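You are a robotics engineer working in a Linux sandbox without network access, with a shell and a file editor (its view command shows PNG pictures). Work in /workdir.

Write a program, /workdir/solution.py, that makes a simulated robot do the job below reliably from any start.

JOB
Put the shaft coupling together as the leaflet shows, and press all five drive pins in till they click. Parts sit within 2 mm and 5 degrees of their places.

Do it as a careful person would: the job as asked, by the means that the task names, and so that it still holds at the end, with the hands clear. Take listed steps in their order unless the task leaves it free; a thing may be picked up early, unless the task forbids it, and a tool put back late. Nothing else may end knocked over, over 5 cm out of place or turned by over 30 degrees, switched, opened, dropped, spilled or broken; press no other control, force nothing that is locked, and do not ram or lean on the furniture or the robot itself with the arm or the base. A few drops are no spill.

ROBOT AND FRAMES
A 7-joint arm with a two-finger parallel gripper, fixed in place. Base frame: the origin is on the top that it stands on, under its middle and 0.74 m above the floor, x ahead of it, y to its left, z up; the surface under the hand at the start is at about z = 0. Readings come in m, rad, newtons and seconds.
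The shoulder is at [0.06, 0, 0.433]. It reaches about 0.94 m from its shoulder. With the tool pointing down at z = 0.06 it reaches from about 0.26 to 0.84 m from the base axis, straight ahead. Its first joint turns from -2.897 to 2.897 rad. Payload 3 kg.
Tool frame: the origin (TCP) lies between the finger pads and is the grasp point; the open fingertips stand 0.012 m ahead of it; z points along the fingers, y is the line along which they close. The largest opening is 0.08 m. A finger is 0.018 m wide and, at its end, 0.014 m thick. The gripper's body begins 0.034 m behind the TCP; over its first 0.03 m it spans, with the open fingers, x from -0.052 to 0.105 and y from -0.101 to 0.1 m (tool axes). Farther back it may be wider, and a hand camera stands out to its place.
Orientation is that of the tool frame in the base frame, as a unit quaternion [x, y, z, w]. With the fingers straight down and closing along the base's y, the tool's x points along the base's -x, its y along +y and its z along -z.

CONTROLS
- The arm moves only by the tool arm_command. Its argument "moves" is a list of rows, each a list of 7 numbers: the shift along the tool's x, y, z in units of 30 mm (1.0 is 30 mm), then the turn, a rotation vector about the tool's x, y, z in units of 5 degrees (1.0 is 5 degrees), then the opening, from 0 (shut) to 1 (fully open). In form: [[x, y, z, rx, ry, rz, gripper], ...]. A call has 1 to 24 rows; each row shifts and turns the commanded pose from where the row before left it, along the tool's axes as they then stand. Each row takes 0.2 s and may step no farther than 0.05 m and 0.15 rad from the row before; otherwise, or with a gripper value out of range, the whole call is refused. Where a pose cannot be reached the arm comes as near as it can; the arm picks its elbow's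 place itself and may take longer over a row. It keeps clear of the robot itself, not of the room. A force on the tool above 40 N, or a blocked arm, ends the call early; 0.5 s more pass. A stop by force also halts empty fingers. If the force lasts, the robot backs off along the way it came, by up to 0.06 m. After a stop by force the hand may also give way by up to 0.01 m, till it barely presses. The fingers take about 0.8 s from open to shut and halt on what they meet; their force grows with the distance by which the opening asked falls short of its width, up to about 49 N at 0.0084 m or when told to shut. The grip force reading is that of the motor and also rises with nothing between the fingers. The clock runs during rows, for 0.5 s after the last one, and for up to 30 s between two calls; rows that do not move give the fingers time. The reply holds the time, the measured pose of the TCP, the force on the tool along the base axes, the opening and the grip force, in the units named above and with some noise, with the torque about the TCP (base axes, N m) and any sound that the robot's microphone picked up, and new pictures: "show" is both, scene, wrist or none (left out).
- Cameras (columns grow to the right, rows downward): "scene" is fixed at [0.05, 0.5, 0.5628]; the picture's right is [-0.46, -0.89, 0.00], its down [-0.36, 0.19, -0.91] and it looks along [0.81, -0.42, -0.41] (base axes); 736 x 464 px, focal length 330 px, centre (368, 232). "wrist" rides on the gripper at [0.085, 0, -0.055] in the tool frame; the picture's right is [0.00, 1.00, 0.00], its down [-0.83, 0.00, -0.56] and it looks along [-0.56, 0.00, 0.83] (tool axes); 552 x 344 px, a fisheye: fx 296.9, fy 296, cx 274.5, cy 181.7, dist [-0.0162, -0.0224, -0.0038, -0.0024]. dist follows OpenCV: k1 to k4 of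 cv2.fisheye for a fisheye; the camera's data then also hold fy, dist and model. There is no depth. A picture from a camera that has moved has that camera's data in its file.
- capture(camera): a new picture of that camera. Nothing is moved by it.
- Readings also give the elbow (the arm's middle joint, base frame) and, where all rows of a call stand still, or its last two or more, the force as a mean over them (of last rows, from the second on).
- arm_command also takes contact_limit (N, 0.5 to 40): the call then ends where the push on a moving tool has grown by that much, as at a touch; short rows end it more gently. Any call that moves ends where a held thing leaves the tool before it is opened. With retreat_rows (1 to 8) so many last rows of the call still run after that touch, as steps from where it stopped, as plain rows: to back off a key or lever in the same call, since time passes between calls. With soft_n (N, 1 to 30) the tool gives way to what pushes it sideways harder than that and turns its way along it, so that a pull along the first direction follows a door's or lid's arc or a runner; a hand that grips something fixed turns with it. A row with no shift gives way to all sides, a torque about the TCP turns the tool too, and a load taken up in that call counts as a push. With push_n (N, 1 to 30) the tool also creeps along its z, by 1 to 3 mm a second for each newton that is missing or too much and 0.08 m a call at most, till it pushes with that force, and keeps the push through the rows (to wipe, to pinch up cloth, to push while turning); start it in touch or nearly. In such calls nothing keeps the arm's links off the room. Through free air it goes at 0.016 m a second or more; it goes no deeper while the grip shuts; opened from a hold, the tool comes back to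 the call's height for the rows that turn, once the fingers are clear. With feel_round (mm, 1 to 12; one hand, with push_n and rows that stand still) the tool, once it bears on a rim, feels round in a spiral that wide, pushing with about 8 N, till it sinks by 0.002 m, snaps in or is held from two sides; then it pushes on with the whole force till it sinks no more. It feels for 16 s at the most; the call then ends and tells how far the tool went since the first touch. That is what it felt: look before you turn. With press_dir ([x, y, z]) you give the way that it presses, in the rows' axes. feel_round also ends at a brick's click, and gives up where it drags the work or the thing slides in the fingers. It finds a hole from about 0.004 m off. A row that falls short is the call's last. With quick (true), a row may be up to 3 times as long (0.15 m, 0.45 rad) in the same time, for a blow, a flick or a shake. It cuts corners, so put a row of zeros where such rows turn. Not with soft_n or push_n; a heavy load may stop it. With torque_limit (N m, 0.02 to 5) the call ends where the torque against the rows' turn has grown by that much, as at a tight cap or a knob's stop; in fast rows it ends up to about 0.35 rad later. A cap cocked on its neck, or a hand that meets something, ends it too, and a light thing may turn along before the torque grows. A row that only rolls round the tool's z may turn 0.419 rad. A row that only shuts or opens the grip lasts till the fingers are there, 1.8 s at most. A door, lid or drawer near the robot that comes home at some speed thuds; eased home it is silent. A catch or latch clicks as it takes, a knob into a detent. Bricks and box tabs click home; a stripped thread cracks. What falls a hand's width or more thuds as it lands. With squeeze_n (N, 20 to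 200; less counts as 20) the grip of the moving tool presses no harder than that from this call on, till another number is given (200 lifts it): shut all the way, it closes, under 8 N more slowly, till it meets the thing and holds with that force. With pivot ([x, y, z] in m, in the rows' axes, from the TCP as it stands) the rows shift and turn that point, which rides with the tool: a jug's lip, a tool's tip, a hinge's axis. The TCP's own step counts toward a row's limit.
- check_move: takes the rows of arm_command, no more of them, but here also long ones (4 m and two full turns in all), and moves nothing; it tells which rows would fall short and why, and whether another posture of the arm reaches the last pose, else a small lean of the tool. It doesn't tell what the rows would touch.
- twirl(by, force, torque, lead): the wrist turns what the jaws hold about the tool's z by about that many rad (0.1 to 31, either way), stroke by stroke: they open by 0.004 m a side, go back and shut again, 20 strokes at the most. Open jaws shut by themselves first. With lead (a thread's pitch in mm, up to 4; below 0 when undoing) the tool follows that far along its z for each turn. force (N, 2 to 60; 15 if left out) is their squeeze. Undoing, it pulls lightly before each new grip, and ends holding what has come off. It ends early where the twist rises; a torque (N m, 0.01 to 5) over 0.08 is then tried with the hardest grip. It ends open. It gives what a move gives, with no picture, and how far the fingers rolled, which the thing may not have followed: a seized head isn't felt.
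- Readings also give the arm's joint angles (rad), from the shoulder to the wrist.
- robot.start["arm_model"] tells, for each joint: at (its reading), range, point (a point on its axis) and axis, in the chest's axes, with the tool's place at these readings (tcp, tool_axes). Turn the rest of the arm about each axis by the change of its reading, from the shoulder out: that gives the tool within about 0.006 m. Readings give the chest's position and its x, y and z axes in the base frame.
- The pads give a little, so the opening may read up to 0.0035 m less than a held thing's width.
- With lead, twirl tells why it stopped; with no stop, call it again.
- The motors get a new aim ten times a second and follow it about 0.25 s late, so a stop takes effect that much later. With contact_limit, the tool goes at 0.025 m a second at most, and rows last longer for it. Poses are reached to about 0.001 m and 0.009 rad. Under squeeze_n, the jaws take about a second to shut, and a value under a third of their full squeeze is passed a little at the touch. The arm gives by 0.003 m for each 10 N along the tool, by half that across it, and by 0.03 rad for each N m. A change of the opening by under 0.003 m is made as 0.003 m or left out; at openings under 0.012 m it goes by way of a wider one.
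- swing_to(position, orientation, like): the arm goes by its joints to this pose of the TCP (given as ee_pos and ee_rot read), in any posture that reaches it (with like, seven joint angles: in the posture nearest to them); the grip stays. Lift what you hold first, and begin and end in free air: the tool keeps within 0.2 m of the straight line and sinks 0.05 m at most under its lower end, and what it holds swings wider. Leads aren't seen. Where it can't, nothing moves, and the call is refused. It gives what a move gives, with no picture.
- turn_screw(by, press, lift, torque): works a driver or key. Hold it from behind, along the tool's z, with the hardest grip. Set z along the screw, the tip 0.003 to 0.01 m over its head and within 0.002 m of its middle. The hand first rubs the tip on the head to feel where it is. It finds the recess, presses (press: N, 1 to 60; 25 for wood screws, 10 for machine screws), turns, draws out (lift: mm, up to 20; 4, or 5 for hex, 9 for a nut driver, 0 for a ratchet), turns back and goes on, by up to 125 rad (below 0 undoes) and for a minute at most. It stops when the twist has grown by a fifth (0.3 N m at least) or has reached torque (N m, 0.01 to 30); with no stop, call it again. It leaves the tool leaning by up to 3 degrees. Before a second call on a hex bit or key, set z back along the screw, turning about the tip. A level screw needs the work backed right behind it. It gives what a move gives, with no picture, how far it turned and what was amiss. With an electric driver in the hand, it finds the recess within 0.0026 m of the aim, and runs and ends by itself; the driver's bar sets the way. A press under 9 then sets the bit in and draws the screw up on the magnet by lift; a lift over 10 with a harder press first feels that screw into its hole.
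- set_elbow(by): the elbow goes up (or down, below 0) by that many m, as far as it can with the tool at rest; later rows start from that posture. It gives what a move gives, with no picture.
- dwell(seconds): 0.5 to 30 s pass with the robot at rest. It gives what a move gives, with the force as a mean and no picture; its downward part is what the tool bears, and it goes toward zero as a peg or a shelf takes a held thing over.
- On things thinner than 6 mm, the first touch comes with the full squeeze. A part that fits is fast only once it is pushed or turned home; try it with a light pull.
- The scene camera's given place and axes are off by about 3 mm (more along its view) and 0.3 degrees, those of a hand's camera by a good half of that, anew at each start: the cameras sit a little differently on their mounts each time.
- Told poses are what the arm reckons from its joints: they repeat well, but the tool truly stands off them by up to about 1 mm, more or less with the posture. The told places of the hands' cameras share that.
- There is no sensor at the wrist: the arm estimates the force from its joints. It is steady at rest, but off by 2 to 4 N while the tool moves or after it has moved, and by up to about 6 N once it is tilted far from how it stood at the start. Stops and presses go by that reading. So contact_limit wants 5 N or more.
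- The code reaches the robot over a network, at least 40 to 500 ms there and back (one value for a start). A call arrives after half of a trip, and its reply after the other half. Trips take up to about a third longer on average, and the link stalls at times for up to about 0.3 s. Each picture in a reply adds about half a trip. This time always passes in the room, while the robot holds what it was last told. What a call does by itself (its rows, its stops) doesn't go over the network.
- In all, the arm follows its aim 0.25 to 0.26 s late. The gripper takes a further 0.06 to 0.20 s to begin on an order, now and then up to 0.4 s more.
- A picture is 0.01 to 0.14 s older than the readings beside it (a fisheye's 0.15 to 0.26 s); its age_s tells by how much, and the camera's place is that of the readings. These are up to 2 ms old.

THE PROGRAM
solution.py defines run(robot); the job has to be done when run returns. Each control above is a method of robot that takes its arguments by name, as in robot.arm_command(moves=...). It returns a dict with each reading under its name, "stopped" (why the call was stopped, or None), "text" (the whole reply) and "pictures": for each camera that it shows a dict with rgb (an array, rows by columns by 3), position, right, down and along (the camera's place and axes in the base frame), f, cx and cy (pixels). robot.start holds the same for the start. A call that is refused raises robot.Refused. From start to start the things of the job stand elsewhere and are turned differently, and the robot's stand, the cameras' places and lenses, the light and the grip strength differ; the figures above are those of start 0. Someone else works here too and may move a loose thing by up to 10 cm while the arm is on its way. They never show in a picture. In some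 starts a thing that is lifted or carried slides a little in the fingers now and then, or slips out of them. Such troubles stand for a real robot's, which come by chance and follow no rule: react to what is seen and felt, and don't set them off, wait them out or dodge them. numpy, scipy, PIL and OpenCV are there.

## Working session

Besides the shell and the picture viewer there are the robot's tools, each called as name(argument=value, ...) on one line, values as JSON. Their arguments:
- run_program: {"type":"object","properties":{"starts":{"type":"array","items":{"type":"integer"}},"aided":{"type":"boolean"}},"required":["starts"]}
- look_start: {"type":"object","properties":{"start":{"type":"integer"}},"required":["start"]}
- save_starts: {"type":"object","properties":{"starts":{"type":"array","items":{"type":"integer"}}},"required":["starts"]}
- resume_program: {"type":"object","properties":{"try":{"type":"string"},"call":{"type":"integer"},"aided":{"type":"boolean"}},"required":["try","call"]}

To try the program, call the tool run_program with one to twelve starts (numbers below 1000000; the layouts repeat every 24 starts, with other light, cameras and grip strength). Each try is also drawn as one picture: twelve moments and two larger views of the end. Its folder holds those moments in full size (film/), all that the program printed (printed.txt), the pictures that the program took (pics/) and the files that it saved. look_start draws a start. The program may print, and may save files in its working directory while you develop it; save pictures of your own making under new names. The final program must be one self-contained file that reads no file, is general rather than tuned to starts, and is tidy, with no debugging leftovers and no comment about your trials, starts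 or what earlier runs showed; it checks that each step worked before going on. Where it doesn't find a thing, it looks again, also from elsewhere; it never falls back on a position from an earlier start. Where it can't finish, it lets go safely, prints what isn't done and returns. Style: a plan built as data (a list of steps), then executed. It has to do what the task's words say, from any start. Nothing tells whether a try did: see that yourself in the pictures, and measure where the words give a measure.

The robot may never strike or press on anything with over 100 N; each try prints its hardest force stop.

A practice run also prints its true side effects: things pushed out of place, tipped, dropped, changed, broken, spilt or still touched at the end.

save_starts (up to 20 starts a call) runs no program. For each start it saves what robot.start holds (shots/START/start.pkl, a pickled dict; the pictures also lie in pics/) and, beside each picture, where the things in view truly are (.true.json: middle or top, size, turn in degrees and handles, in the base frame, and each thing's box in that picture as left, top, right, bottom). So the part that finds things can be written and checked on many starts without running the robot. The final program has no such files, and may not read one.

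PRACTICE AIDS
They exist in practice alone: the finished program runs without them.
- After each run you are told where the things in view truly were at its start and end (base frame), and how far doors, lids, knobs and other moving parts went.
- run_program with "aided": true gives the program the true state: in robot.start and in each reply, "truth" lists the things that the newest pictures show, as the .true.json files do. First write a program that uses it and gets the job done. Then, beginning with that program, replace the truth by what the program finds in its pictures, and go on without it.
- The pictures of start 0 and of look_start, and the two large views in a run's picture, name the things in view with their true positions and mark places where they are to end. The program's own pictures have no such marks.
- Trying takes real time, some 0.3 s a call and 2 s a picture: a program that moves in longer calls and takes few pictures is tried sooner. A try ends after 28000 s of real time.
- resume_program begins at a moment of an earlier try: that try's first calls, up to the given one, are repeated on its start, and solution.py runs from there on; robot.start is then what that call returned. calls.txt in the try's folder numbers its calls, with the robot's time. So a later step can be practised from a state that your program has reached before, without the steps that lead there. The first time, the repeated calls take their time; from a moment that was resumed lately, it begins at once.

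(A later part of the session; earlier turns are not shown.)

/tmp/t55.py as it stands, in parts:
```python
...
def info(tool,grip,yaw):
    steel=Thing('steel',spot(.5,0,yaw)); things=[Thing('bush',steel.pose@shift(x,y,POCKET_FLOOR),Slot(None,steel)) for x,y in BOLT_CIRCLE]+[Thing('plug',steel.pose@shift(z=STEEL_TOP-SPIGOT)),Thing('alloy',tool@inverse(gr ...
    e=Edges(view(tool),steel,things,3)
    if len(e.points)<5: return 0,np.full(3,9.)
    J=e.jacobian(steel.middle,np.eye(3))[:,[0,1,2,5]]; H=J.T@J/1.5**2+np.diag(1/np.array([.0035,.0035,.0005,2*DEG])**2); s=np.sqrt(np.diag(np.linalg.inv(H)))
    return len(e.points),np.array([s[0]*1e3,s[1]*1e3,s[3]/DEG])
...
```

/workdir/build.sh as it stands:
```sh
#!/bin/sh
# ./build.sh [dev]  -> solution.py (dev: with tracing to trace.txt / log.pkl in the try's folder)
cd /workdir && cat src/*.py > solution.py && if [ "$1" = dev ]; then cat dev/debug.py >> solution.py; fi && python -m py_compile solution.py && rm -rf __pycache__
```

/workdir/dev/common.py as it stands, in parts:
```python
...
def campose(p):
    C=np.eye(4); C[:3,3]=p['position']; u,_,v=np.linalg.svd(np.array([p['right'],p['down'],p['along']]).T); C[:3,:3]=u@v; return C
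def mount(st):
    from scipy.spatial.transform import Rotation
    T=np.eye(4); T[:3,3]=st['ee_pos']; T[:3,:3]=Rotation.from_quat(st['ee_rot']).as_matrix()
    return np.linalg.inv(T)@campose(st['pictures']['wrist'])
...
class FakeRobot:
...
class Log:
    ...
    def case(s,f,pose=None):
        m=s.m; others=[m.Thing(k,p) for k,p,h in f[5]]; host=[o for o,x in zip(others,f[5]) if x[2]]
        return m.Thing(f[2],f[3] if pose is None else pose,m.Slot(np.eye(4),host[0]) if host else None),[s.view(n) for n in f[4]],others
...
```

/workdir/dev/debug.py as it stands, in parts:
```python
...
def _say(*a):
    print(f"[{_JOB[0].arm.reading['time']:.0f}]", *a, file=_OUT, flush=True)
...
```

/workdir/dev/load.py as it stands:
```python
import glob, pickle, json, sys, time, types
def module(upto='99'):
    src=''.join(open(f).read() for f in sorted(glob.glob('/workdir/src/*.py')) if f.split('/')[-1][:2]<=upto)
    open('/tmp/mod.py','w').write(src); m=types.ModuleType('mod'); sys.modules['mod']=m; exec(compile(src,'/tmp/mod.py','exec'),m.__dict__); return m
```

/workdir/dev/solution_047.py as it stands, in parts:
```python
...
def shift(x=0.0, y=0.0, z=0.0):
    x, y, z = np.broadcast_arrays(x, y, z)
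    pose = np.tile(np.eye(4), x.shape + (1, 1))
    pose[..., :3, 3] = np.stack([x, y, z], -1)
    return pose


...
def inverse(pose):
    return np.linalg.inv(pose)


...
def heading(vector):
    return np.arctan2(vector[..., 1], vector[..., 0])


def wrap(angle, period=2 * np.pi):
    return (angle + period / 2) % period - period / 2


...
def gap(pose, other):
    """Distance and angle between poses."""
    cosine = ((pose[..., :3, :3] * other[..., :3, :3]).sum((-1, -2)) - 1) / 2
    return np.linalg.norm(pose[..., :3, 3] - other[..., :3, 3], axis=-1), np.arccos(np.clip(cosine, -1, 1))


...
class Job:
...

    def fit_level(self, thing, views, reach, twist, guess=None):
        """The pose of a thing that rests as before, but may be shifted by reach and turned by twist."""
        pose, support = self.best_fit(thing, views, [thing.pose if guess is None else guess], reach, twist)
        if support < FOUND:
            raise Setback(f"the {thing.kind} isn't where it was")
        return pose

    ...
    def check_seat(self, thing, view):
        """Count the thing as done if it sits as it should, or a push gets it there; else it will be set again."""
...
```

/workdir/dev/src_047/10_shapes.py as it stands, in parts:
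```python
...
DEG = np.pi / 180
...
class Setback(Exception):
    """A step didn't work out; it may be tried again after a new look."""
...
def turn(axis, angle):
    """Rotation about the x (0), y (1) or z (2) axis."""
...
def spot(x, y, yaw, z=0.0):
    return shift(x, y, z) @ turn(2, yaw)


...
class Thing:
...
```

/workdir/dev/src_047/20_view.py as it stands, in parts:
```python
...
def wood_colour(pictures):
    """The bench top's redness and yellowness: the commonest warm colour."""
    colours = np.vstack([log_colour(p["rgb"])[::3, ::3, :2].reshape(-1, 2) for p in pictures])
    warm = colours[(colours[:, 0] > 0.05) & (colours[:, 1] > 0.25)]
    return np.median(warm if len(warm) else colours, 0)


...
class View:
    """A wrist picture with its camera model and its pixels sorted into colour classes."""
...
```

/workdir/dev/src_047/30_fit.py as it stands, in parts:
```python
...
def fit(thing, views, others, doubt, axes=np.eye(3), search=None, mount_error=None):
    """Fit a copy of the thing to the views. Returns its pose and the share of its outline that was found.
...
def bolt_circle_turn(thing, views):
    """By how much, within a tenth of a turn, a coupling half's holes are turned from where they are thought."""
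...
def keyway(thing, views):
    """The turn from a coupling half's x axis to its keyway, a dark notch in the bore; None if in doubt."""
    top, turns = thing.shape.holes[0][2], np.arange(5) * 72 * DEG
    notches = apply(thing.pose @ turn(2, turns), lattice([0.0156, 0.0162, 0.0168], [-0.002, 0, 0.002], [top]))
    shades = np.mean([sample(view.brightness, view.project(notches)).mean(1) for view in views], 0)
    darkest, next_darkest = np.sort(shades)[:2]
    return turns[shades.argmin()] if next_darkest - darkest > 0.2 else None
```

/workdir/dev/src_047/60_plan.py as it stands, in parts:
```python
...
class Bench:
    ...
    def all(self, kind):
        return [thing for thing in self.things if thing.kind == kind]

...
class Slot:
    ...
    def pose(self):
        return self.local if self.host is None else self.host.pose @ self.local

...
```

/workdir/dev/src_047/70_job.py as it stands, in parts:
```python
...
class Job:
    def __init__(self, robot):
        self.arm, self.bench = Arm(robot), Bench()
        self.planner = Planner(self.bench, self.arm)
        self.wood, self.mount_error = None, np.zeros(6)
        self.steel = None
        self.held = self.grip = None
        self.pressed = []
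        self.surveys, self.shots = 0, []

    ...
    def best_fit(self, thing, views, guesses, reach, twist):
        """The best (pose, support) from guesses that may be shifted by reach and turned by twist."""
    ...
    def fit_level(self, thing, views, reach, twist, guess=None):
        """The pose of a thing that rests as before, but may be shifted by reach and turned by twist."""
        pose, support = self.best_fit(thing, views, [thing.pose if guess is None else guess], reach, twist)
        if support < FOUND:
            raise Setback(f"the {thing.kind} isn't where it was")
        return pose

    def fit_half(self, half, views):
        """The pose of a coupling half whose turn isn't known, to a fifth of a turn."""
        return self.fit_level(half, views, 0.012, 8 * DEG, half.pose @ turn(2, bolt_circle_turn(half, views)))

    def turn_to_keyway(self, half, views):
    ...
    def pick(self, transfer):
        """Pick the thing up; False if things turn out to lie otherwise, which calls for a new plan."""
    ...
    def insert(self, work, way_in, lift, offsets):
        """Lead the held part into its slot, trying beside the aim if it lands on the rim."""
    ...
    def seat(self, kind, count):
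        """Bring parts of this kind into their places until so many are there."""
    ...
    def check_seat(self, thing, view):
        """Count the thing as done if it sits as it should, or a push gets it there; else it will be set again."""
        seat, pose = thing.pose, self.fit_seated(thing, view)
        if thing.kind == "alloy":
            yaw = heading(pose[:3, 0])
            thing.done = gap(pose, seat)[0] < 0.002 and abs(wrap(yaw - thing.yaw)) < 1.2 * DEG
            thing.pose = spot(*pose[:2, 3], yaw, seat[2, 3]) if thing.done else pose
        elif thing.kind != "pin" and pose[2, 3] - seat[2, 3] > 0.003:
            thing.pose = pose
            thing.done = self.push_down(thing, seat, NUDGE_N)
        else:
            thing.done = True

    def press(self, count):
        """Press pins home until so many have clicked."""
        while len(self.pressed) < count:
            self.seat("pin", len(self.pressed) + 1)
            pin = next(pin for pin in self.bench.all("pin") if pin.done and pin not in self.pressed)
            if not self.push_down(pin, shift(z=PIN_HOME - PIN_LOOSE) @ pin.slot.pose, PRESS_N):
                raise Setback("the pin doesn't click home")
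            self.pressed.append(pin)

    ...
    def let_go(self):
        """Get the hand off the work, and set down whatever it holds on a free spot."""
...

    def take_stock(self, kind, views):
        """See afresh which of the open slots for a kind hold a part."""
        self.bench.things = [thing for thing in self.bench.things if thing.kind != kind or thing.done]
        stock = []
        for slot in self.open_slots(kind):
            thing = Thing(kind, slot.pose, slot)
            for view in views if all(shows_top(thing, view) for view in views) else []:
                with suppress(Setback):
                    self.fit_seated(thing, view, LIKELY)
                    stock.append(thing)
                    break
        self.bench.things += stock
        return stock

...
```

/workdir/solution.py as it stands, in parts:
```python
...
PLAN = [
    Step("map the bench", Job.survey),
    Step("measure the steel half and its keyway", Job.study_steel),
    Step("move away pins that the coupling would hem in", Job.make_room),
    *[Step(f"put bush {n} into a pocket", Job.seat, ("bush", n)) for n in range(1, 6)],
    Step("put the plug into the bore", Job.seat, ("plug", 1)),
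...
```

View /workdir/pics/a.png

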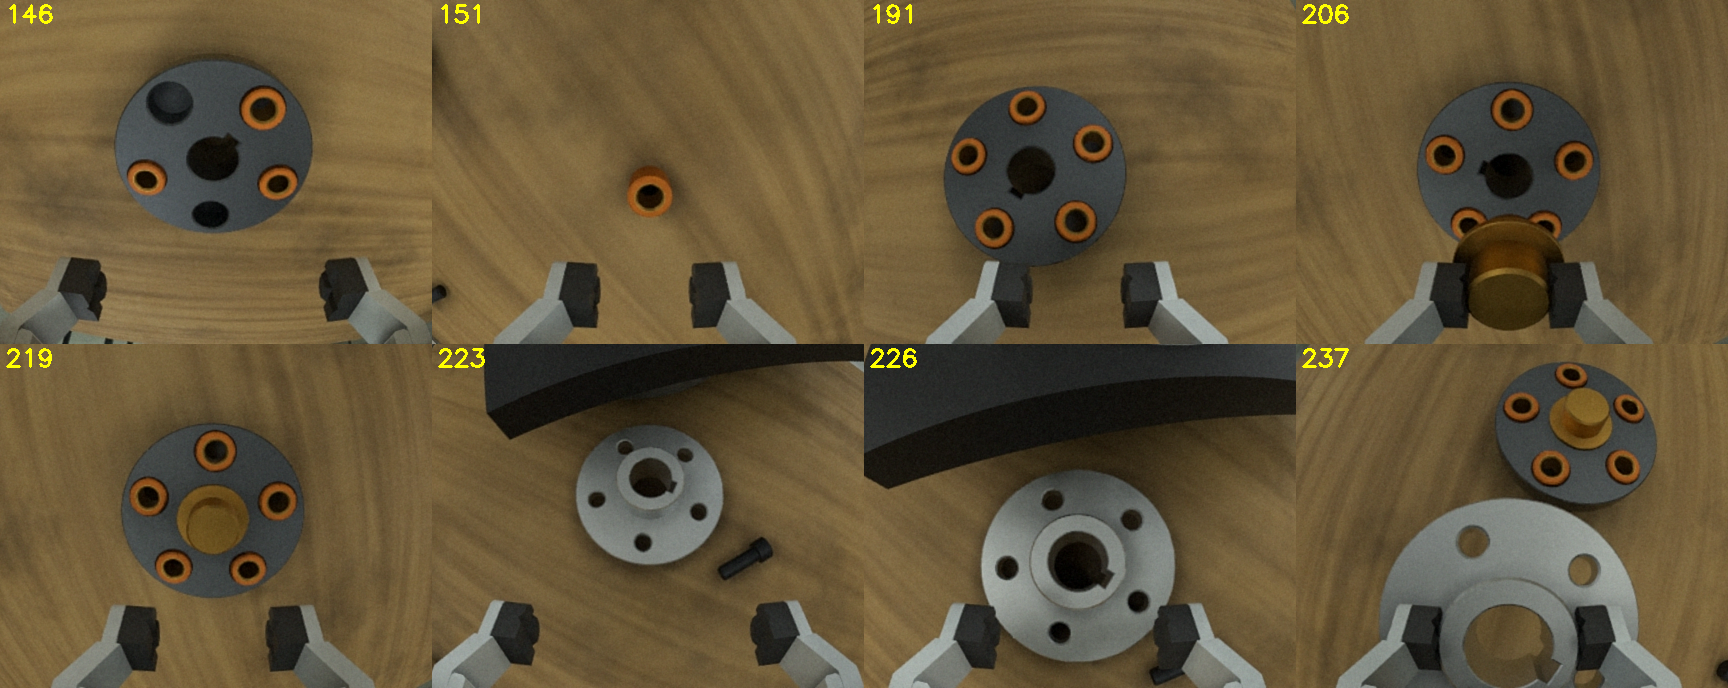

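```bash
cd /workdir; export OMP_NUM_THREADS=1; cat > dev/pics.py <<'EOF'
"""Views from the pictures that a clean try left behind."""
from common import *
import json
_M=mount(pickle.load(open(sorted(glob.glob('/workdir/shots/*/start.pkl'))[0],'rb')))
def picture(run,n):
    d=glob.glob(f'/workdir/runs/{run}*')[-1]; p=json.load(open(f'{d}/pics/{n:03d}_wrist.json')); p['rgb']=cv2.imread(f'{d}/pics/{n:03d}_wrist.png')[...,::-1].copy(); return p
def numbers(run):
    d=glob.glob(f'/workdir/runs/{run}*')[-1]; return sorted(int(f.split('/')[-1].split('_')[0]) for f in glob.glob(d+'/pics/*_wrist.png'))
def run_wood(m,run): return m.wood_colour([picture(run,n) for n in numbers(run)[1:8]])
def run_view(m,run,n,wood,opening=0.08):
    p=picture(run,n); return m.View(p,campose(p)@np.linalg.inv(_M),opening,wood,np.zeros(6))
EOF
cat > /tmp/u1.py <<'EOF'
import sys; sys.path.insert(0,'/workdir/dev')
from pics import *
m=module('70'); run='047_start121'; wood=run_wood(m,run)
v=run_view(m,run,223,wood); v2=run_view(m,run,226,wood,0.056)
for dx,dy in [(0,0),(.003,0),(-.003,0),(0,.003),(0,-.003),(.006,0),(-.006,0),(0,.006),(0,-.006)]:
    t=m.Thing('alloy',m.spot(0.193+dx,-0.052+dy,0.0)); a=m.bolt_circle_turn(t,[v])
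    t.pose=t.pose@m.turn(2,a)
    p,s=m.fit(t,[v],[],[.006,.006,.0005,0,0,4*m.DEG],search=[.012,.012,0,0,0,8*m.DEG]); t.pose=p
    k=m.keyway(t,[v])
    print(dx,dy,'turn',round(a/m.DEG,1),'fit',p[:3,3]*1000,round(t.yaw/m.DEG,1),'sup',round(s,2),'key',k and round(k/m.DEG), 'again',round(m.bolt_circle_turn(t,[v])/m.DEG,1))
EOF
python /tmp/u1.py; sed -n 60,200p src/40_find.py
```

```text
0 0 turn -26.8 fit [191.92 -53.76   0.83] -27.2 sup 0.93 key 72 again 0.3
0.003 0 turn -31.9 fit [191.93 -53.76   0.83] -27.2 sup 0.93 key 72 again 0.3
-0.003 0 turn -27.4 fit [191.92 -53.76   0.83] -27.2 sup 0.93 key 72 again 0.3
0 0.003 turn -15.7 fit [191.92 -53.76   0.82] -27.1 sup 0.93 key 72 again 0.2
0 -0.003 turn -26.8 fit [191.92 -53.76   0.83] -27.2 sup 0.93 key 72 again 0.3
0.006 0 turn 19.0 fit [191.79 -53.69   0.54] 27.6 sup 0.68 key 0.0 again 17.5
-0.006 0 turn -27.4 fit [191.92 -53.76   0.82] -27.2 sup 0.93 key 72 again 0.3
0 0.006 turn -4.9 fit [191.74 -53.67   0.55] -9.6 sup 0.68 key 72 again -17.2
0 -0.006 turn 32.7 fit [191.79 -53.69   0.54] 28.0 sup 0.69 key 0.0 again 17.1
PATTERNS = {
    "leaflet": leaflet_pattern(),
    "steel": round_pattern("steel", "dull", [ring(0.053, STEEL_TOP, 20), ring(0.025, STEEL_TOP, 10)],
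                           ring(0.063, 0.040, 20), 0.5, 0.007),
    "alloy": round_pattern("alloy", "pale", [ring(0.052, FLANGE, 20), ring(0.030, FLANGE, 10)],
                           ring(0.061, 0.008, 20), 0.5, 0.007),
    "block": Pattern("block", "bore", np.vstack([ring(0.003, BLOCK_TOP, 4, centre=c) for c in BLOCK_HOLES]), "+wood",
                     np.vstack([ring(0.012, BLOCK_TOP, 6, centre=c) for c in BLOCK_HOLES]),
                     np.arange(0, 180, 3) * DEG, 0.004, 0.55, tries=30),
    "plug": round_pattern("plug", "brass", [ring(0.017, 0.021, 12), ring(0.007, 0.036, 6)], ring(0.028, 0.02, 12), 0.6),
    "bush": round_pattern("bush", "orange", [ring(0.0085, 0.018, 12)], ring(0.018, 0.011, 12), 0.5, 0.003),
    "pin": lying_pattern("pin", "black", 0.5),
    "lying plug": lying_pattern("plug", "brass", 0.6),
    "lying bush": lying_pattern("bush", "orange", 0.5),
}
FALLEN_HALF = Pattern("alloy", "pale", np.vstack([ring(0.052, FLANGE, 24), ring(0.0185, HUB_TOP, 8)]), "-pale",
                      np.vstack([ring(0.061, 0.008, 24), ring(0.008, HUB_TOP, 8)]), np.zeros(1), 0.012, 0.5)
FALLEN_RESTS = np.array([   # of the alloy half: on the bench, the block or the coupling, or leaning on them
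    spot(0, 0, yaw * DEG, height) @ turn(1, tilt * DEG)
    for height, tilt in [(0.0, 0), (0.026, 0), (0.06, 0), (0.013, 13), (0.026, 27), (0.055, 27), (0.04, 45)]
    for yaw in range(0, 360 if tilt else 1, 45)])


def shows_top(thing, view):
    """Whether an upright part's colour shows where its top face would be."""
    face = apply(thing.pose, ring(0.8 * thing.shape.drums[-1][0], thing.shape.length, 16))
    colour = "dull" if thing.kind == "pin" else PATTERNS[thing.kind].colour     # a pin's head is shiny
    return sample(view.classes[colour], view.project(face)).mean() > 0.6


class Search:
    """Finds things in a set of views; what has been found is blanked out for the later searches."""

    def __init__(self, views):
        self.views, self.masks = views, [view.clear.copy() for view in views]
        self.blank(STAND.skin(), 4)
        self.blank(np.vstack([ring(0.12, z, 12, centre=(0.05, 0.0)) for z in (0.1, 0.25)]), 4)

    def blank(self, points, margin=1):
        for view, mask in zip(self.views, self.masks):
            view.cover(mask, points, margin)

    def scores(self, pattern, poses):
        """How well the pattern fits in each of the poses, near and steep views counting most."""
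        if len(poses) > 4000:
            return np.concatenate([self.scores(pattern, half) for half in np.array_split(poses, 2)])
        points = apply(poses, np.vstack([pattern.inside, pattern.outside]))
        count = len(pattern.inside)
        match, weight = np.zeros(points.shape[:2]), np.zeros(points.shape[:2])
        for view, mask in zip(self.views, self.masks):
            steep = view.eye[2] / np.hypot(view.eye[2], np.linalg.norm(poses[:, :2, 3] - view.eye[:2], axis=1))
            near = steep > 0.55
            if near.any():
                pixels = view.project(points[near])
                seen = sample(mask, pixels) * steep[near, None] ** 6
                border = sample(view.classes[pattern.border[1:]], pixels[:, count:])
                match[near] += seen * np.hstack([sample(view.classes[pattern.colour], pixels[:, :count]),
                                                 border if pattern.border[0] == "+" else 1 - border])
                weight[near] += seen
        known = np.minimum(weight / 0.03, 1)
        agree = known * match / np.maximum(weight, 1e-9)
        inside, outside = [(agree[:, part].sum(1) + unseen * (1 - known[:, part]).sum(1)) / known[:, part].shape[1]
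                           for part, unseen in ((slice(0, count), 0.3), (slice(count, None), 0.6))]
        return inside + outside - 1

    def seeds(self, pattern):
        """Places (x, y, yaw) worth trying."""
        found = []
        for view, mask in zip(self.views, self.masks):
            likely = (view.classes[pattern.colour] > 0.5) & (mask > 0)
            if pattern.yaws is None:
                likely &= cv2.dilate(view.classes["wood"], np.ones((5, 5))) > 0.5
            pixels = view.pixels[likely]
            places = view.on_plane(pixels, 0.0 if pattern.yaws is None else pattern.height)
            yaws = np.zeros(len(pixels))
            if pattern.yaws is None:    # an edge towards the wood: it faces the way that the wood lies
                wood = cv2.GaussianBlur(view.classes["wood"], (0, 0), 5)
                slope = np.stack(np.gradient(wood)[::-1], -1)[likely]
                slope /= np.linalg.norm(slope, axis=1, keepdims=True) + 1e-9
                yaws = heading(view.on_plane(pixels + slope[:, ::-1] * [1, -1], 0.0) - places) + np.pi / 2
                yaws += np.pi * (np.cos(yaws - heading(view.on_plane(pixels - slope, 0.0) - places)) < 0)
            near = np.linalg.norm(places[:, :2] - view.eye[:2], axis=1) < 1.3 * view.eye[2]
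            found.append(np.column_stack([places[:, :2], yaws])[near])
        found = np.vstack(found)
        if pattern.kind in ("steel", "alloy", "bush", "plug") and len(found):    # their middles are hollow
            radius = np.linalg.norm(pattern.inside[:, :2], axis=1).min()
            found = np.vstack([found[::3] + offset for offset in ring(radius, 0, 4)] + [found])
        found = found[np.unique(np.round(found[:, :2] / pattern.spacing), axis=0, return_index=True)[1]]
        if pattern.yaws is None:
            return found
        return (found[:, None] + lattice([0], [0], pattern.yaws)).reshape(-1, 3)

    def climb(self, pattern, place):
        size = np.linalg.norm(pattern.inside[:, :2], axis=1).max()
        turning = pattern.yaws is None or len(pattern.yaws) > 1
        steps = lattice([0, -1, 1], [0, -1, 1], [0, -1 / size, 1 / size] if turning else [0])
        for stride in pattern.spacing * np.array([1, 1, 0.5, 0.5, 0.5, 0.25, 0.25, 0.12, 0.12]):
            scores = self.scores(pattern, spot(*(place + steps * stride).T))
            place = place + steps[scores.argmax()] * stride
        return scores.max(), place

    def find(self, pattern, most, allowed=lambda places: np.ones(len(places), bool)):
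        """The poses of up to so many finds, the best first."""
        if most <= 0:
            return []
        seeds = self.seeds(pattern)
        seeds = seeds[allowed(seeds[:, :2])]
        finds = []
        while len(seeds) and len(finds) < most:
            scores = self.scores(pattern, spot(*seeds.T))
            order = np.argsort(-scores)[:(scores > pattern.needs - 0.35).sum()][:4000]
            if not len(order):
                break
            seeds = seeds[order]
            score, place = max((self.climb(pattern, seed) for seed in seeds[:pattern.tries]), key=lambda pair: pair[0])
            if score < pattern.needs:
                break
            pose = spot(*place) @ pattern.rest
            skin = LEAFLET_SKIN if pattern.kind == "leaflet" else SHAPES[pattern.kind].skin()
            self.blank(apply(pose, skin), 3 if pattern.kind == "bush" else 1)   # a bush's fringe could pass for another
            finds.append(pose)
            seeds = seeds[np.linalg.norm(seeds[:, :2] - place[:2], axis=1) > 0.011]
        return finds

    def seen_as_wood(self, points):
        """For each point: whether a view sees wood behind it, and whether any view sees it at all."""
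        wood, seen = np.zeros(points.shape[:-1], bool), np.zeros(points.shape[:-1], bool)
        for view, mask in zip(self.views, self.masks):
            pixels = view.project(points)
            steep = np.linalg.norm(points[..., :2] - view.eye[:2], axis=-1) < 1.7 * (view.eye[2] - points[..., 2])
            here = steep & (sample(mask, pixels) > 0.99)
            wood |= here & (sample(view.classes["wood"], pixels) > 0.5)
            seen |= here
        return wood, seen


def find_fallen_half(search, allowed):
    """Like Search.find, for the alloy half when it may lie on other things or lean on them."""
    def climb(pose):
        x, y, z, roll, pitch = np.array(list(product([0, -1, 1], repeat=5))).T
        for stride in np.array([8, 8, 6, 4, 4, 3, 2, 2, 1, 1]) * 0.001:
```

```bash
cd /workdir; export OMP_NUM_THREADS=1
cat > /tmp/u2.py <<'EOF'
import sys; sys.path.insert(0,'/workdir/dev')
from common import *
import os,collections
m=module('70'); D=m.DEG; rng=np.random.default_rng(int(sys.argv[1]))
def best(t,views,others,guesses,reach,twist):
    return max((m.fit(m.replace(t,pose=g),views,others,[reach/2,reach/2,.0005,0,0,twist/2],search=[reach,reach,0,0,0,twist]) for g in guesses),key=lambda r:r[1])
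def old(t,views,others): return best(t,views,others,[t.pose@m.turn(2,m.bolt_circle_turn(t,views))],.012,8*D)
def new(t,views,others):
    p,s=best(t,views,others,[t.pose],.012,4*D)
    return max([(p,s+0.05),best(t,views,others,[p@m.turn(2,m.bolt_circle_turn(m.replace(t,pose=p),views))],.012,8*D)],key=lambda r:r[1])
def five(t,views,others):
    p,s=best(t,views,others,[t.pose],.012,4*D)
    if s>.8: return p,s
    return max([(p,s+0.05),best(t,views,others,[p@m.turn(2,a*D) for a in (-29,-14.5,0,14.5,29)],.007,8*D)],key=lambda r:r[1])
stat=collections.defaultdict(lambda:np.zeros(4,int)); sups=collections.defaultdict(list)
for run in sys.argv[2:]:
    L=Log(m,run)
    F=[f for f in L.fits if f[2] in('steel','alloy') and f[1]=='fit_level' and f[10]>.7 and len(f[4])==1]
    for f in F:
        t,views,others=L.case(f,f[9]); held=any(o.pose[2,3]>.075 for o in others)
        key=(t.kind,'held' if held else 'free','top' if t.pose[2,3]>.04 else '')
        sups[key].append(f[10])
        a=rng.uniform(0,2*np.pi); r=rng.uniform(0.002,.007 if held else .010); motion=m.shift(r*np.cos(a),r*np.sin(a))@t.pose@m.turn(2,rng.uniform(-33,33)*D)@m.inverse(t.pose)
        truth=t.pose; g=m.replace(t,pose=motion@truth)
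        oth=[m.replace(o,pose=motion@o.pose) if np.linalg.norm(o.pose[:2,3]-truth[:2,3])<.045 and o.pose[2,3]<.075 else o for o in others]
        ok=[]
        for fn in (old,new,five):
            p,s=fn(g,views,oth); d,an=m.gap(p,truth); an=abs(m.wrap(m.heading(p[:3,0])-t.yaw,72*D)); ok.append(d<.0015 and an<1.5*D)
        stat[key]+=[1,*ok]
for k in sorted(stat): print(k,'n old new five',stat[k],'support min/5%',np.round(np.percentile(sups[k],[0,5,50]),2))
EOF
(python /tmp/u2.py 1 046_start98 046_start101 046_start96 > /tmp/a.txt & python /tmp/u2.py 2 046_start28 046_start41 046_start33 > /tmp/b.txt; wait); cat /tmp/a.txt /tmp/b.txt
```

```text
('alloy', 'free', '') n old new five [9 8 9 9] support min/5% [0.85 0.85 0.91]
('alloy', 'free', 'top') n old new five [16 11 11 11] support min/5% [0.87 0.88 0.92]
('alloy', 'held', 'top') n old new five [15 13 14 12] support min/5% [0.85 0.89 0.95]
('steel', 'free', '') n old new five [14  1  2  1] support min/5% [0.88 0.88 0.95]
('steel', 'held', '') n old new five [22 21 21 21] support min/5% [0.83 0.86 0.94]
('alloy', 'free', '') n old new five [9 8 9 9] support min/5% [0.84 0.85 0.91]
('alloy', 'free', 'top') n old new five [15 10  8  8] support min/5% [0.87 0.88 0.93]
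('alloy', 'held', 'top') n old new five [15 14 13 11] support min/5% [0.91 0.92 0.95]
('steel', 'free', '') n old new five [12  4  4  4] support min/5% [0.91 0.91 0.95]
('steel', 'held', '') n old new five [21 21 21 21] support min/5% [0.81 0.83 0.93]
```

```bash
cd /workdir; export OMP_NUM_THREADS=1; python - <<'EOF'
s=open('/tmp/u2.py').read()
s=s.replace("        key=(t.kind,","        t.pose=best(t,views,others,[t.pose],.012,4*D)[0]; npin=sum(o.kind=='pin' and o.pose[2,3]>.025 and o.pose[2,3]<.06 for o in others)\n        key=(t.kind,min(npin,2),")
s=s.replace("ok.append(d<.0015 and an<1.5*D)","ok.append(d<.0015 and an<1.5*D); info.append((round(d*1000,1),round(an/D),round(s,2)))").replace("        ok=[]","        ok=[]; info=[]")
s=s.replace("        stat[key]+=","        if not all(ok[1:]): print(run,f[4],t.kind,npin,held,[tuple(map(float,i)) for i in info])\n        stat[key]+=")
open('/tmp/u2.py','w').write(s)
EOF
(python /tmp/u2.py 1 046_start98 046_start101 046_start96 > /tmp/a.txt & python /tmp/u2.py 2 046_start28 046_start41 046_start33 > /tmp/b.txt; wait); cat /tmp/a.txt /tmp/b.txt | cut -c1-130
```

```text
046_start98 [30] steel 0 False [(0.2, 2.0, 0.81), (0.3, 1.0, 0.83), (0.0, 10.0, 0.8)]
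046_start98 [82] alloy 4 False [(0.1, 20.0, 0.74), (0.2, 2.0, 0.75), (0.1, 16.0, 0.76)]
046_start98 [85] alloy 4 True [(0.1, 0.0, 0.91), (0.1, 0.0, 0.9), (0.0, 12.0, 0.82)]
046_start98 [87] alloy 5 False [(0.1, 2.0, 0.75), (0.1, 19.0, 0.77), (0.1, 19.0, 0.77)]
046_start101 [82] alloy 4 True [(0.1, 1.0, 0.87), (0.0, 14.0, 0.88), (0.0, 14.0, 0.83)]
046_start101 [84] alloy 5 False [(0.1, 1.0, 0.78), (0.0, 15.0, 0.85), (0.0, 15.0, 0.8)]
046_start96 [77] alloy 1 True [(0.1, 17.0, 0.81), (0.0, 0.0, 0.96), (0.1, 5.0, 0.84)]
046_start96 [89] alloy 4 False [(0.0, 1.0, 0.77), (0.0, 30.0, 0.88), (0.0, 30.0, 0.83)]
046_start96 [104] alloy 5 False [(0.1, 1.0, 0.74), (0.1, 24.0, 0.92), (0.1, 24.0, 0.87)]
('alloy', np.int64(0), 'free', '') n old new five [9 8 9 9] support min/5% [0.85 0.85 0.91]
('alloy', np.int64(0), 'free', 'top') n old new five [1 1 1 1] support min/5% [0.96 0.96 0.96]
('alloy', np.int64(0), 'held', 'top') n old new five [3 3 3 3] support min/5% [0.85 0.86 0.91]
('alloy', np.int64(1), 'free', 'top') n old new five [3 2 3 3] support min/5% [0.9  0.9  0.92]
('alloy', np.int64(1), 'held', 'top') n old new five [3 2 3 2] support min/5% [0.91 0.91 0.95]
('alloy', np.int64(2), 'free', 'top') n old new five [12  9  7  7] support min/5% [0.87 0.88 0.93]
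('alloy', np.int64(2), 'held', 'top') n old new five [9 8 8 7] support min/5% [0.92 0.92 0.97]
('steel', np.int64(0), 'free', '') n old new five [14 13 14 13] support min/5% [0.88 0.88 0.95]
('steel', np.int64(0), 'held', '') n old new five [22 22 22 22] support min/5% [0.83 0.86 0.94]
046_start28 [49] alloy 3 True [(0.0, 1.0, 0.91), (0.1, 2.0, 0.96), (0.1, 2.0, 0.91)]
046_start28 [51] alloy 4 False [(0.0, 3.0, 0.74), (0.0, 19.0, 0.85), (0.0, 19.0, 0.85)]
046_start28 [56] alloy 5 False [(0.0, 34.0, 0.85), (0.0, 29.0, 0.9), (0.0, 29.0, 0.85)]
046_start41 [52] alloy 3 True [(0.0, 1.0, 0.89), (0.0, 25.0, 0.9), (0.0, 25.0, 0.85)]
046_start41 [54] alloy 4 False [(0.1, 1.0, 0.79), (0.0, 19.0, 0.84), (0.0, 19.0, 0.84)]
046_start41 [57] alloy 4 True [(0.1, 1.0, 0.82), (0.0, 26.0, 0.86), (0.0, 26.0, 0.81)]
046_start41 [59] alloy 5 False [(0.0, 4.0, 0.73), (0.0, 10.0, 0.79), (0.0, 10.0, 0.79)]
046_start33 [48] alloy 3 False [(0.0, 0.0, 0.81), (0.1, 10.0, 0.88), (0.1, 10.0, 0.83)]
046_start33 [53] alloy 4 False [(0.0, 0.0, 0.89), (0.1, 16.0, 0.91), (0.1, 16.0, 0.86)]
046_start33 [56] alloy 4 True [(0.0, 0.0, 0.94), (0.0, 0.0, 0.94), (0.0, 11.0, 0.87)]
046_start33 [58] alloy 5 False [(0.1, 1.0, 0.76), (0.0, 32.0, 0.81), (0.0, 32.0, 0.81)]
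('alloy', np.int64(0), 'free', '') n old new five [9 9 9 9] support min/5% [0.84 0.85 0.91]
('alloy', np.int64(0), 'held', 'top') n old new five [3 3 3 3] support min/5% [0.92 0.92 0.95]
('alloy', np.int64(1), 'free', 'top') n old new five [3 1 3 3] support min/5% [0.9  0.91 0.93]
('alloy', np.int64(1), 'held', 'top') n old new five [3 3 3 3] support min/5% [0.91 0.92 0.95]
('alloy', np.int64(2), 'free', 'top') n old new five [12  9  5  5] support min/5% [0.87 0.88 0.94]
('alloy', np.int64(2), 'held', 'top') n old new five [9 8 6 5] support min/5% [0.94 0.94 0.96]
('steel', np.int64(0), 'free', '') n old new five [12 12 12 12] support min/5% [0.91 0.91 0.95]
('steel', np.int64(0), 'held', '') n old new five [21 21 21 21] support min/5% [0.81 0.83 0.93]
```

```bash
cd /workdir; export OMP_NUM_THREADS=1; python - <<'EOF'
p='src/70_job.py'; s=open(p).read()
def rep(a,b):
    global s
    assert s.count(a)==1,a
    s=s.replace(a,b)
rep('''        """The pose of a coupling half whose turn isn't known, to a fifth of a turn."""
        return self.fit_level(half, views, 0.012, 8 * DEG, half.pose @ turn(2, bolt_circle_turn(half, views)))
''','''        """The pose of a coupling half, to a fifth of a turn: its rims give its place, and then its holes its turn."""
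        centred = replace(half, pose=self.best_fit(half, views, [half.pose], 0.012, 0.0)[0])
        return self.fit_level(half, views, 0.012, 8 * DEG, centred.pose @ turn(2, bolt_circle_turn(centred, views)))
''')
rep('''            yaw = heading(pose[:3, 0])
            thing.done = gap(pose, seat)[0] < 0.002 and abs(wrap(yaw - thing.yaw)) < 1.2 * DEG
            thing.pose = spot(*pose[:2, 3], yaw, seat[2, 3]) if thing.done else pose
''','''            seen = replace(thing, pose=pose)
            thing.done = (gap(pose, seat)[0] < 0.002 and abs(wrap(seen.yaw - thing.yaw)) < 1.2 * DEG
                          and abs(bolt_circle_turn(seen, [view])) < 5 * DEG and keyway(seen, [view]) in (0, None))
            thing.pose = spot(*pose[:2, 3], seen.yaw, seat[2, 3]) if thing.done else pose
''')
rep('''        while len(self.pressed) < count:
            self.seat("pin", len(self.pressed) + 1)
''','''        while len(self.pressed) < count:
            self.seat("alloy", 1)
            self.seat("pin", len(self.pressed) + 1)
''')
rep('''                raise Setback("the pin doesn't click home")
''','''                self.balks += 1
                if not self.pressed and self.balks % 2 == 0:    # there may be no bush under the hole: start over
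                    self.take_off(pin)
                    self.take_off(self.top)
                raise Setback("the pin doesn't click home")
''')
rep('''        self.pressed = []
''','''        self.pressed, self.balks = [], 0
''')
rep('''    def take_stock(self, kind, views):''','''    def take_off(self, thing):
        """Take a part out of its slot again and set it down on the bench."""
        transfer = self.planner.transfer([thing], [thing.slot])
        if transfer is None or not self.pick(transfer):
            raise Setback(f"no way to take the {thing.kind} off again")
        self.let_go()

    def take_stock(self, kind, views):''')
open(p,'w').write(s)
EOF
awk 'length>120{print FILENAME": "FNR": "length}' src/*.py
cat > /tmp/u3.py <<'EOF'
import sys; sys.path.insert(0,'/workdir/dev')
from pics import *
import os,collections
m=module('70'); D=m.DEG; rng=np.random.default_rng(1); out=[]; bad=0; n=0
runs=[d.split('/')[-2] for d in sorted(glob.glob('/workdir/runs/*/log.pkl')) if d.split('/')[-2][:3]>='020'][int(sys.argv[1])::2]
for run in runs:
    try: L=Log(m,run)
    except Exception as e: continue
    for f in L.fits:
        if f[2]=='alloy' and f[1]=='fit_seated' and f[10]>.7:
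            t,views,others=L.case(f,f[9]); a=m.bolt_circle_turn(t,views)/D; k=m.keyway(t,views); out.append((a,-1 if k is None else k/D))
            if abs(a)>2.5 or k!=0: print(run,f[4],round(a,1),k,round(f[10],2))
        if f[2]=='alloy' and f[1]=='fit_level' and f[10]>.8 and f[9][2,3]<.005 and len(f[4])==1:
            t,views,others=L.case(f,f[9]); r=FakeRobot(); r.start=L.L[0][1]; j=m.Job(r); j.bench.things=others+[t]
            t.pose=truth=j.fit_level(t,views,.004,4*D); a=rng.uniform(0,7); r=rng.uniform(.003,.011)
            t.pose=m.shift(r*np.cos(a),r*np.sin(a))@truth@m.turn(2,rng.uniform(-36,36)*D); n+=1
            try: p=j.fit_half(t,views); e=abs(m.wrap(m.heading(p[:3,0])-m.heading(truth[:3,0]),72*D))/D; d=m.gap(p,truth)[0]
            except m.Setback: e=d=99
            if e>1 or d>.001: bad+=1; print('HALF',run,f[4],round(e,1),round(d*1000,1),round(r*1000))
out=np.array(out); print('seated',len(out),'max turn',np.abs(out[:,0]).max(),'keyways',collections.Counter(out[:,1].round().tolist()),'loose',n,'bad',bad)
if sys.argv[1]=='0':
    run='047_start121'; v=run_view(m,run,249,run_wood(m,run),.056)
    for yaw in (-71,-46):
        t=m.Thing('alloy',m.spot(.664,.300,yaw*D,.05)); t.pose,s=m.fit(t,[v],[],[.002,.002,.001,0,0,3*D],search=[.004,.004,0,0,0,3*D]); print('121',yaw,round(s,2),m.bolt_circle_turn(t,[v])/D,m.keyway(t,[v]))
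EOF
(timeout 550 python /tmp/u3.py 0 > /tmp/a.txt 2>&1 & timeout 550 python /tmp/u3.py 1 > /tmp/b.txt 2>&1; wait); tail -n 14 /tmp/a.txt /tmp/b.txt | cut -c1-160
```

```text
==> /tmp/a.txt <==
seated 19 max turn 0.8367315463816154 keyways Counter({0.0: 19}) loose 45 bad 0
121 -71 0.13 -3.382170584863906 None
121 -46 0.12 30.515978109485186 None

==> /tmp/b.txt <==
seated 12 max turn 0.42309917729067226 keyways Counter({0.0: 12}) loose 44 bad 0
```

```bash
cd /workdir; export OMP_NUM_THREADS=1; cat > /tmp/u4.py <<'EOF'
import sys; sys.path.insert(0,'/workdir/dev')
from pics import *
m=module('70'); D=m.DEG
run='047_start121'; wood=run_wood(m,run); v=run_view(m,run,249,wood,.056)
for yaw in (-78,-57):
    t=m.Thing('alloy',m.spot(.627,.287,yaw*D,.05)); t.pose,s=m.fit(t,[v],[],[.002,.002,.001,0,0,3*D],search=[.004,.004,0,0,0,3*D]); print('121',yaw,t.pose[:3,3]*1000,round(t.yaw/D,1),round(s,2),round(m.bolt_circle_turn(t,[v])/D,1),m.keyway(t,[v]))
T={int(l.split()[0]):l.split()[1] for l in open(f'runs/{run}/calls.txt')}
t=m.Thing('alloy',m.spot(.627,.287,-57*D,.05)); last=None
for n in numbers(run):
    if n<249: continue
    v=run_view(m,run,n,wood)
    if np.linalg.norm(v.eye-t.middle)>.25: continue
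    p,s=m.fit(t,[v],[],[.006,.006,.001,0,0,4*D],search=[.012,.012,0,0,0,6*D])
    if s>.7:
        t.pose=p
        if last is None or m.gap(p,last)[0]>.004: print(n,T[n],p[:2,3]*1000,round(t.yaw/D),round(s,2)); last=p
EOF
python /tmp/u4.py
cat > dev/misturn.py <<'EOF'

# ===== dev only: put the alloy half on wrongly turned once; in every other layout the check after it is blinded too =====
_key1 = Job.turn_to_keyway; _seat1 = Job.check_seat; _MIS = [0, 0]
def _key(self, half, views):
    _key1(self, half, views)
    if half.kind == 'alloy' and not _MIS[0]:
        _MIS[0] = 1; _MIS[1] = int(self.steel.pose[1, 3] * 1000) > 300; half.pose = half.pose @ turn(2, 22 * DEG); _say('FAULT misturn, blind', _MIS[1])
def _check(self, thing, view):
    if thing.kind == 'alloy' and _MIS[1]:
        _MIS[1] = 0; thing.done = True; return
    _seat1(self, thing, view)
Job.turn_to_keyway = _key; Job.check_seat = _check
_carry2 = carry_out
def carry_out(job, step):
    if PLAN.index(step) > 13: raise SystemExit
    return _carry2(job, step)
EOF
./build.sh dev; cat dev/misturn.py >> solution.py
```

```text
121 -78 [626.7  288.54  52.44] -78.6 0.64 17.5 0.0
121 -57 [626.57 288.54  52.72] -61.1 0.9 0.1 0.0
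249 407.6 [626.57 288.54] -61 0.9
266 428.8 [629.96 284.22] -61 0.96
376 624.0 [625.87 285.18] -56 0.95
379 628.0 [630.32 286.7 ] -56 0.93
602 967.6 [634.88 287.93] -52 0.88
606 973.6 [629.86 286.38] -52 0.91
773 1231.3 [634.82 287.62] -51 0.9
777 1237.2 [639.31 289.5 ] -51 0.9
966 1538.0 [643.66 290.58] -49 0.91
970 1543.9 [639.5  288.93] -49 0.87
1138 1801.3 [643.59 290.5 ] -48 0.92
1141 1805.7 [647.99 292.23] -48 0.91
1145 1811.6 [643.09 290.67] -48 0.92
1311 2067.8 [647.62 292.81] -47 0.93
1314 2072.2 [652.33 293.95] -47 0.92
1653 2607.5 [660.2 297. ] -46 0.9
1657 2612.6 [654.91 295.29] -46 0.91
1796 2828.7 [658.88 296.33] -46 0.91
1799 2833.1 [663.13 298.25] -46 0.92
```

run_program(starts=[121,28,101], aided=true)

```text
start 121: the program ran to its end; ended at 605 s after 367 calls; force stops 0; side effects: none; picture: runs/048_start121/film.png
truly, at the start (base frame, m): steel coupling half middle [0.627, 0.287, 0.023], turned -78.0 degrees; centring plug middle [0.364, -0.087, 0.02], turned 69.0 degrees; alloy coupling half middle [0.193, -0.052, 0.019], turned 45.0 degrees; buffer bush middle [0.688, 0.176, 0.01], turned -50.0 degrees; buffer bush middle [0.561, -0.034, 0.01], turned -79.0 degrees; buffer bush middle [0.498, 0.059, 0.01], turned -42.0 degrees; buffer bush middle [0.294, 0.033, 0.01], turned -100.0 degrees; buffer bush middle [0.437, 0.002, 0.01], turned -66.0 degrees; drive pin middle [0.67, 0.034, 0.008], turned -7.0 degrees; drive pin middle [0.492, -0.221, 0.008], turned 26.0 degrees; drive pin middle [0.405, -0.276, 0.008], turned -32.0 degrees; drive pin middle [0.268, -0.004, 0.008], turned -158.0 degrees; drive pin middle [0.548, -0.091, 0.008], turned 62.0 degrees; shaft coupling leaflet middle [0.692, -0.197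, 0.133], turned -135.0 degrees; pin block middle [0.382, -0.226, 0.013], turned -135.0 degrees
truly, at the end (base frame, m): steel coupling half middle [0.627, 0.287, 0.023], turned -78.0 degrees; centring plug middle [0.628, 0.287, 0.048], turned 112.0 degrees; alloy coupling half middle [0.628, 0.287, 0.069], turned -78.0 degrees; buffer bush middle [0.635, 0.247, 0.04], turned -41.0 degrees; drive pin middle [0.644, 0.323, 0.052], turned -81.0 degrees; drive pin middle [0.492, -0.221, 0.008], turned 26.0 degrees; drive pin middle [0.667, 0.282, 0.052], turned -50.0 degrees; drive pin middle [0.268, -0.004, 0.008], turned -158.0 degrees; drive pin middle [0.548, -0.091, 0.008], turned 62.0 degrees; paint marker middle [1.016, 0.113, 0.007], turned -160.0 degrees
set pin 2 into its hole: the arm was stopped: stopped in row 3: the held thing left the tool; the commanded pose is now the measured one

start 28: the program ran to its end; ended at 1151 s after 753 calls; force stops 2, the hardest at 40 N; side effects: none; picture: runs/048_start28/film.png
truly, at the start (base frame, m): steel coupling half middle [0.413, 0.374, 0.023], turned -176.0 degrees; centring plug middle [0.308, 0.285, 0.02], turned -137.0 degrees; alloy coupling half middle [0.213, 0.036, 0.019], turned -103.0 degrees; buffer bush middle [0.157, 0.51, 0.01], turned 176.0 degrees; buffer bush middle [0.458, 0.624, 0.01], turned -133.0 degrees; buffer bush middle [0.235, 0.33, 0.01], turned -87.0 degrees; buffer bush middle [0.323, 0.525, 0.01], turned -27.0 degrees; buffer bush middle [0.335, 0.654, 0.01], turned -167.0 degrees; drive pin middle [0.263, 0.158, 0.008], turned -39.0 degrees; drive pin middle [0.303, 0.437, 0.008], turned 24.0 degrees; drive pin middle [0.195, 0.257, 0.008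], turned -114.0 degrees; drive pin middle [0.527, 0.038, 0.008], turned -14.0 degrees; drive pin middle [0.367, 0.04, 0.008], turned -103.0 degrees; shaft coupling leaflet middle [0.611, 0.335, 0.133], turned -94.0 degrees; pin block middle [0.43, 0.11, 0.013], turned -90.0 degrees
truly, at the end (base frame, m): steel coupling half middle [0.414, 0.375, 0.023], turned -176.0 degrees; centring plug middle [0.414, 0.375, 0.048], turned -140.0 degrees; alloy coupling half middle [0.414, 0.375, 0.069], turned -176.0 degrees; buffer bush middle [0.404, 0.336, 0.04], turned -107.0 degrees; buffer bush middle [0.445, 0.4, 0.04], turned -47.0 degrees; drive pin middle [0.263, 0.158, 0.008], turned -39.0 degrees; drive pin middle [0.285, 0.502, 0.008], turned 77.0 degrees; drive pin middle [0.374, 0.372, 0.052], turned -144.0 degrees; drive pin middle [0.448, 0.353, 0.052], turned -44.0 degrees; drive pin middle [0.367, 0.04, 0.008], turned -103.0 degrees; shaft coupling leaflet middle [0.611, 0.335, 0.133], turned -94.0 degrees; pin block middle [0.43, 0.11, 0.013], turned -90.0 degrees
set pin 1 into its hole: the pin doesn't go in
press pin 1 till it clicks: the pin doesn't click home
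press pin 1 till it clicks: the pin doesn't click home

start 101: the program ran to its end; ended at 2000 s after 1155 calls; force stops 7, the hardest at 43 N; side effects: none; picture: runs/048_start101/film.png
truly, at the start (base frame, m): steel coupling half middle [0.313, 0.407, 0.023], turned 146.0 degrees; centring plug middle [0.18, 0.4, 0.02], turned 142.0 degrees; alloy coupling half middle [0.237, 0.228, 0.019], turned 9.0 degrees; buffer bush middle [0.265, 0.737, 0.01], turned 38.0 degrees; buffer bush middle [0.392, 0.542, 0.01], turned 124.0 degrees; buffer bush middle [0.152, 0.63, 0.01], turned 162.0 degrees; buffer bush middle [0.391, 0.59, 0.01], turned -3.0 degrees; buffer bush middle [0.247, 0.674, 0.01], turned -34.0 degrees; drive pin middle [0.267, 0.532, 0.008], turned -134.0 degrees; drive pin middle [0.198, 0.498, 0.008], turned 121.0 degrees; drive pin middle [0.451, 0.362, 0.008], turned 131.0 degrees; drive pin middle [0.335, 0.192, 0.008], turned 36.0 degrees; drive pin middle [0.433, 0.06, 0.008], turned -118.0 degrees; shaft coupling leaflet middle [0.579, 0.4, 0.133], turned -90.0 degrees; pin block middle [0.38, 0.16, 0.013], turned -90.0 degrees
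truly, at the end (base frame, m): steel coupling half middle [0.314, 0.408, 0.023], turned 145.0 degrees; centring plug middle [0.314, 0.407, 0.048], turned 133.0 degrees; alloy coupling half middle [0.314, 0.408, 0.069], turned 144.0 degrees; buffer bush middle [0.354, 0.408, 0.04], turned 140.0 degrees; buffer bush middle [0.326, 0.37, 0.04], turned -8.0 degrees; buffer bush middle [0.326, 0.446, 0.04], turned -51.0 degrees; drive pin middle [0.282, 0.384, 0.052], turned -177.0 degrees; drive pin middle [0.281, 0.431, 0.052], turned 114.0 degrees; drive pin middle [0.451, 0.362, 0.008], turned 131.0 degrees; drive pin middle [0.335, 0.192, 0.008], turned 36.0 degrees; shaft coupling leaflet middle [0.579, 0.4, 0.133], turned -90.0 degrees; pin block middle [0.38, 0.16, 0.013], turned -90.0 degrees
put bush 1 into a pocket: the bush isn't between the fingers
set pin 1 into its hole: the pin doesn't go in
press pin 1 till it clicks: the pin doesn't click home
press pin 1 till it clicks: no way to take the pin off again
press pin 1 till it clicks: the pin doesn't click home
press pin 1 till it clicks: the pin doesn't click home
press pin 1 till it clicks: the arm was stopped: the held thing left the tool; the commanded pose is now the measured one
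press pin 1 till it clicks: the arm was stopped: the held thing left the tool; the commanded pose is now the measured one
set pin 2 into its hole: the arm was stopped: stopped in row 4: the held thing left the tool; the commanded pose is now the measured one
```

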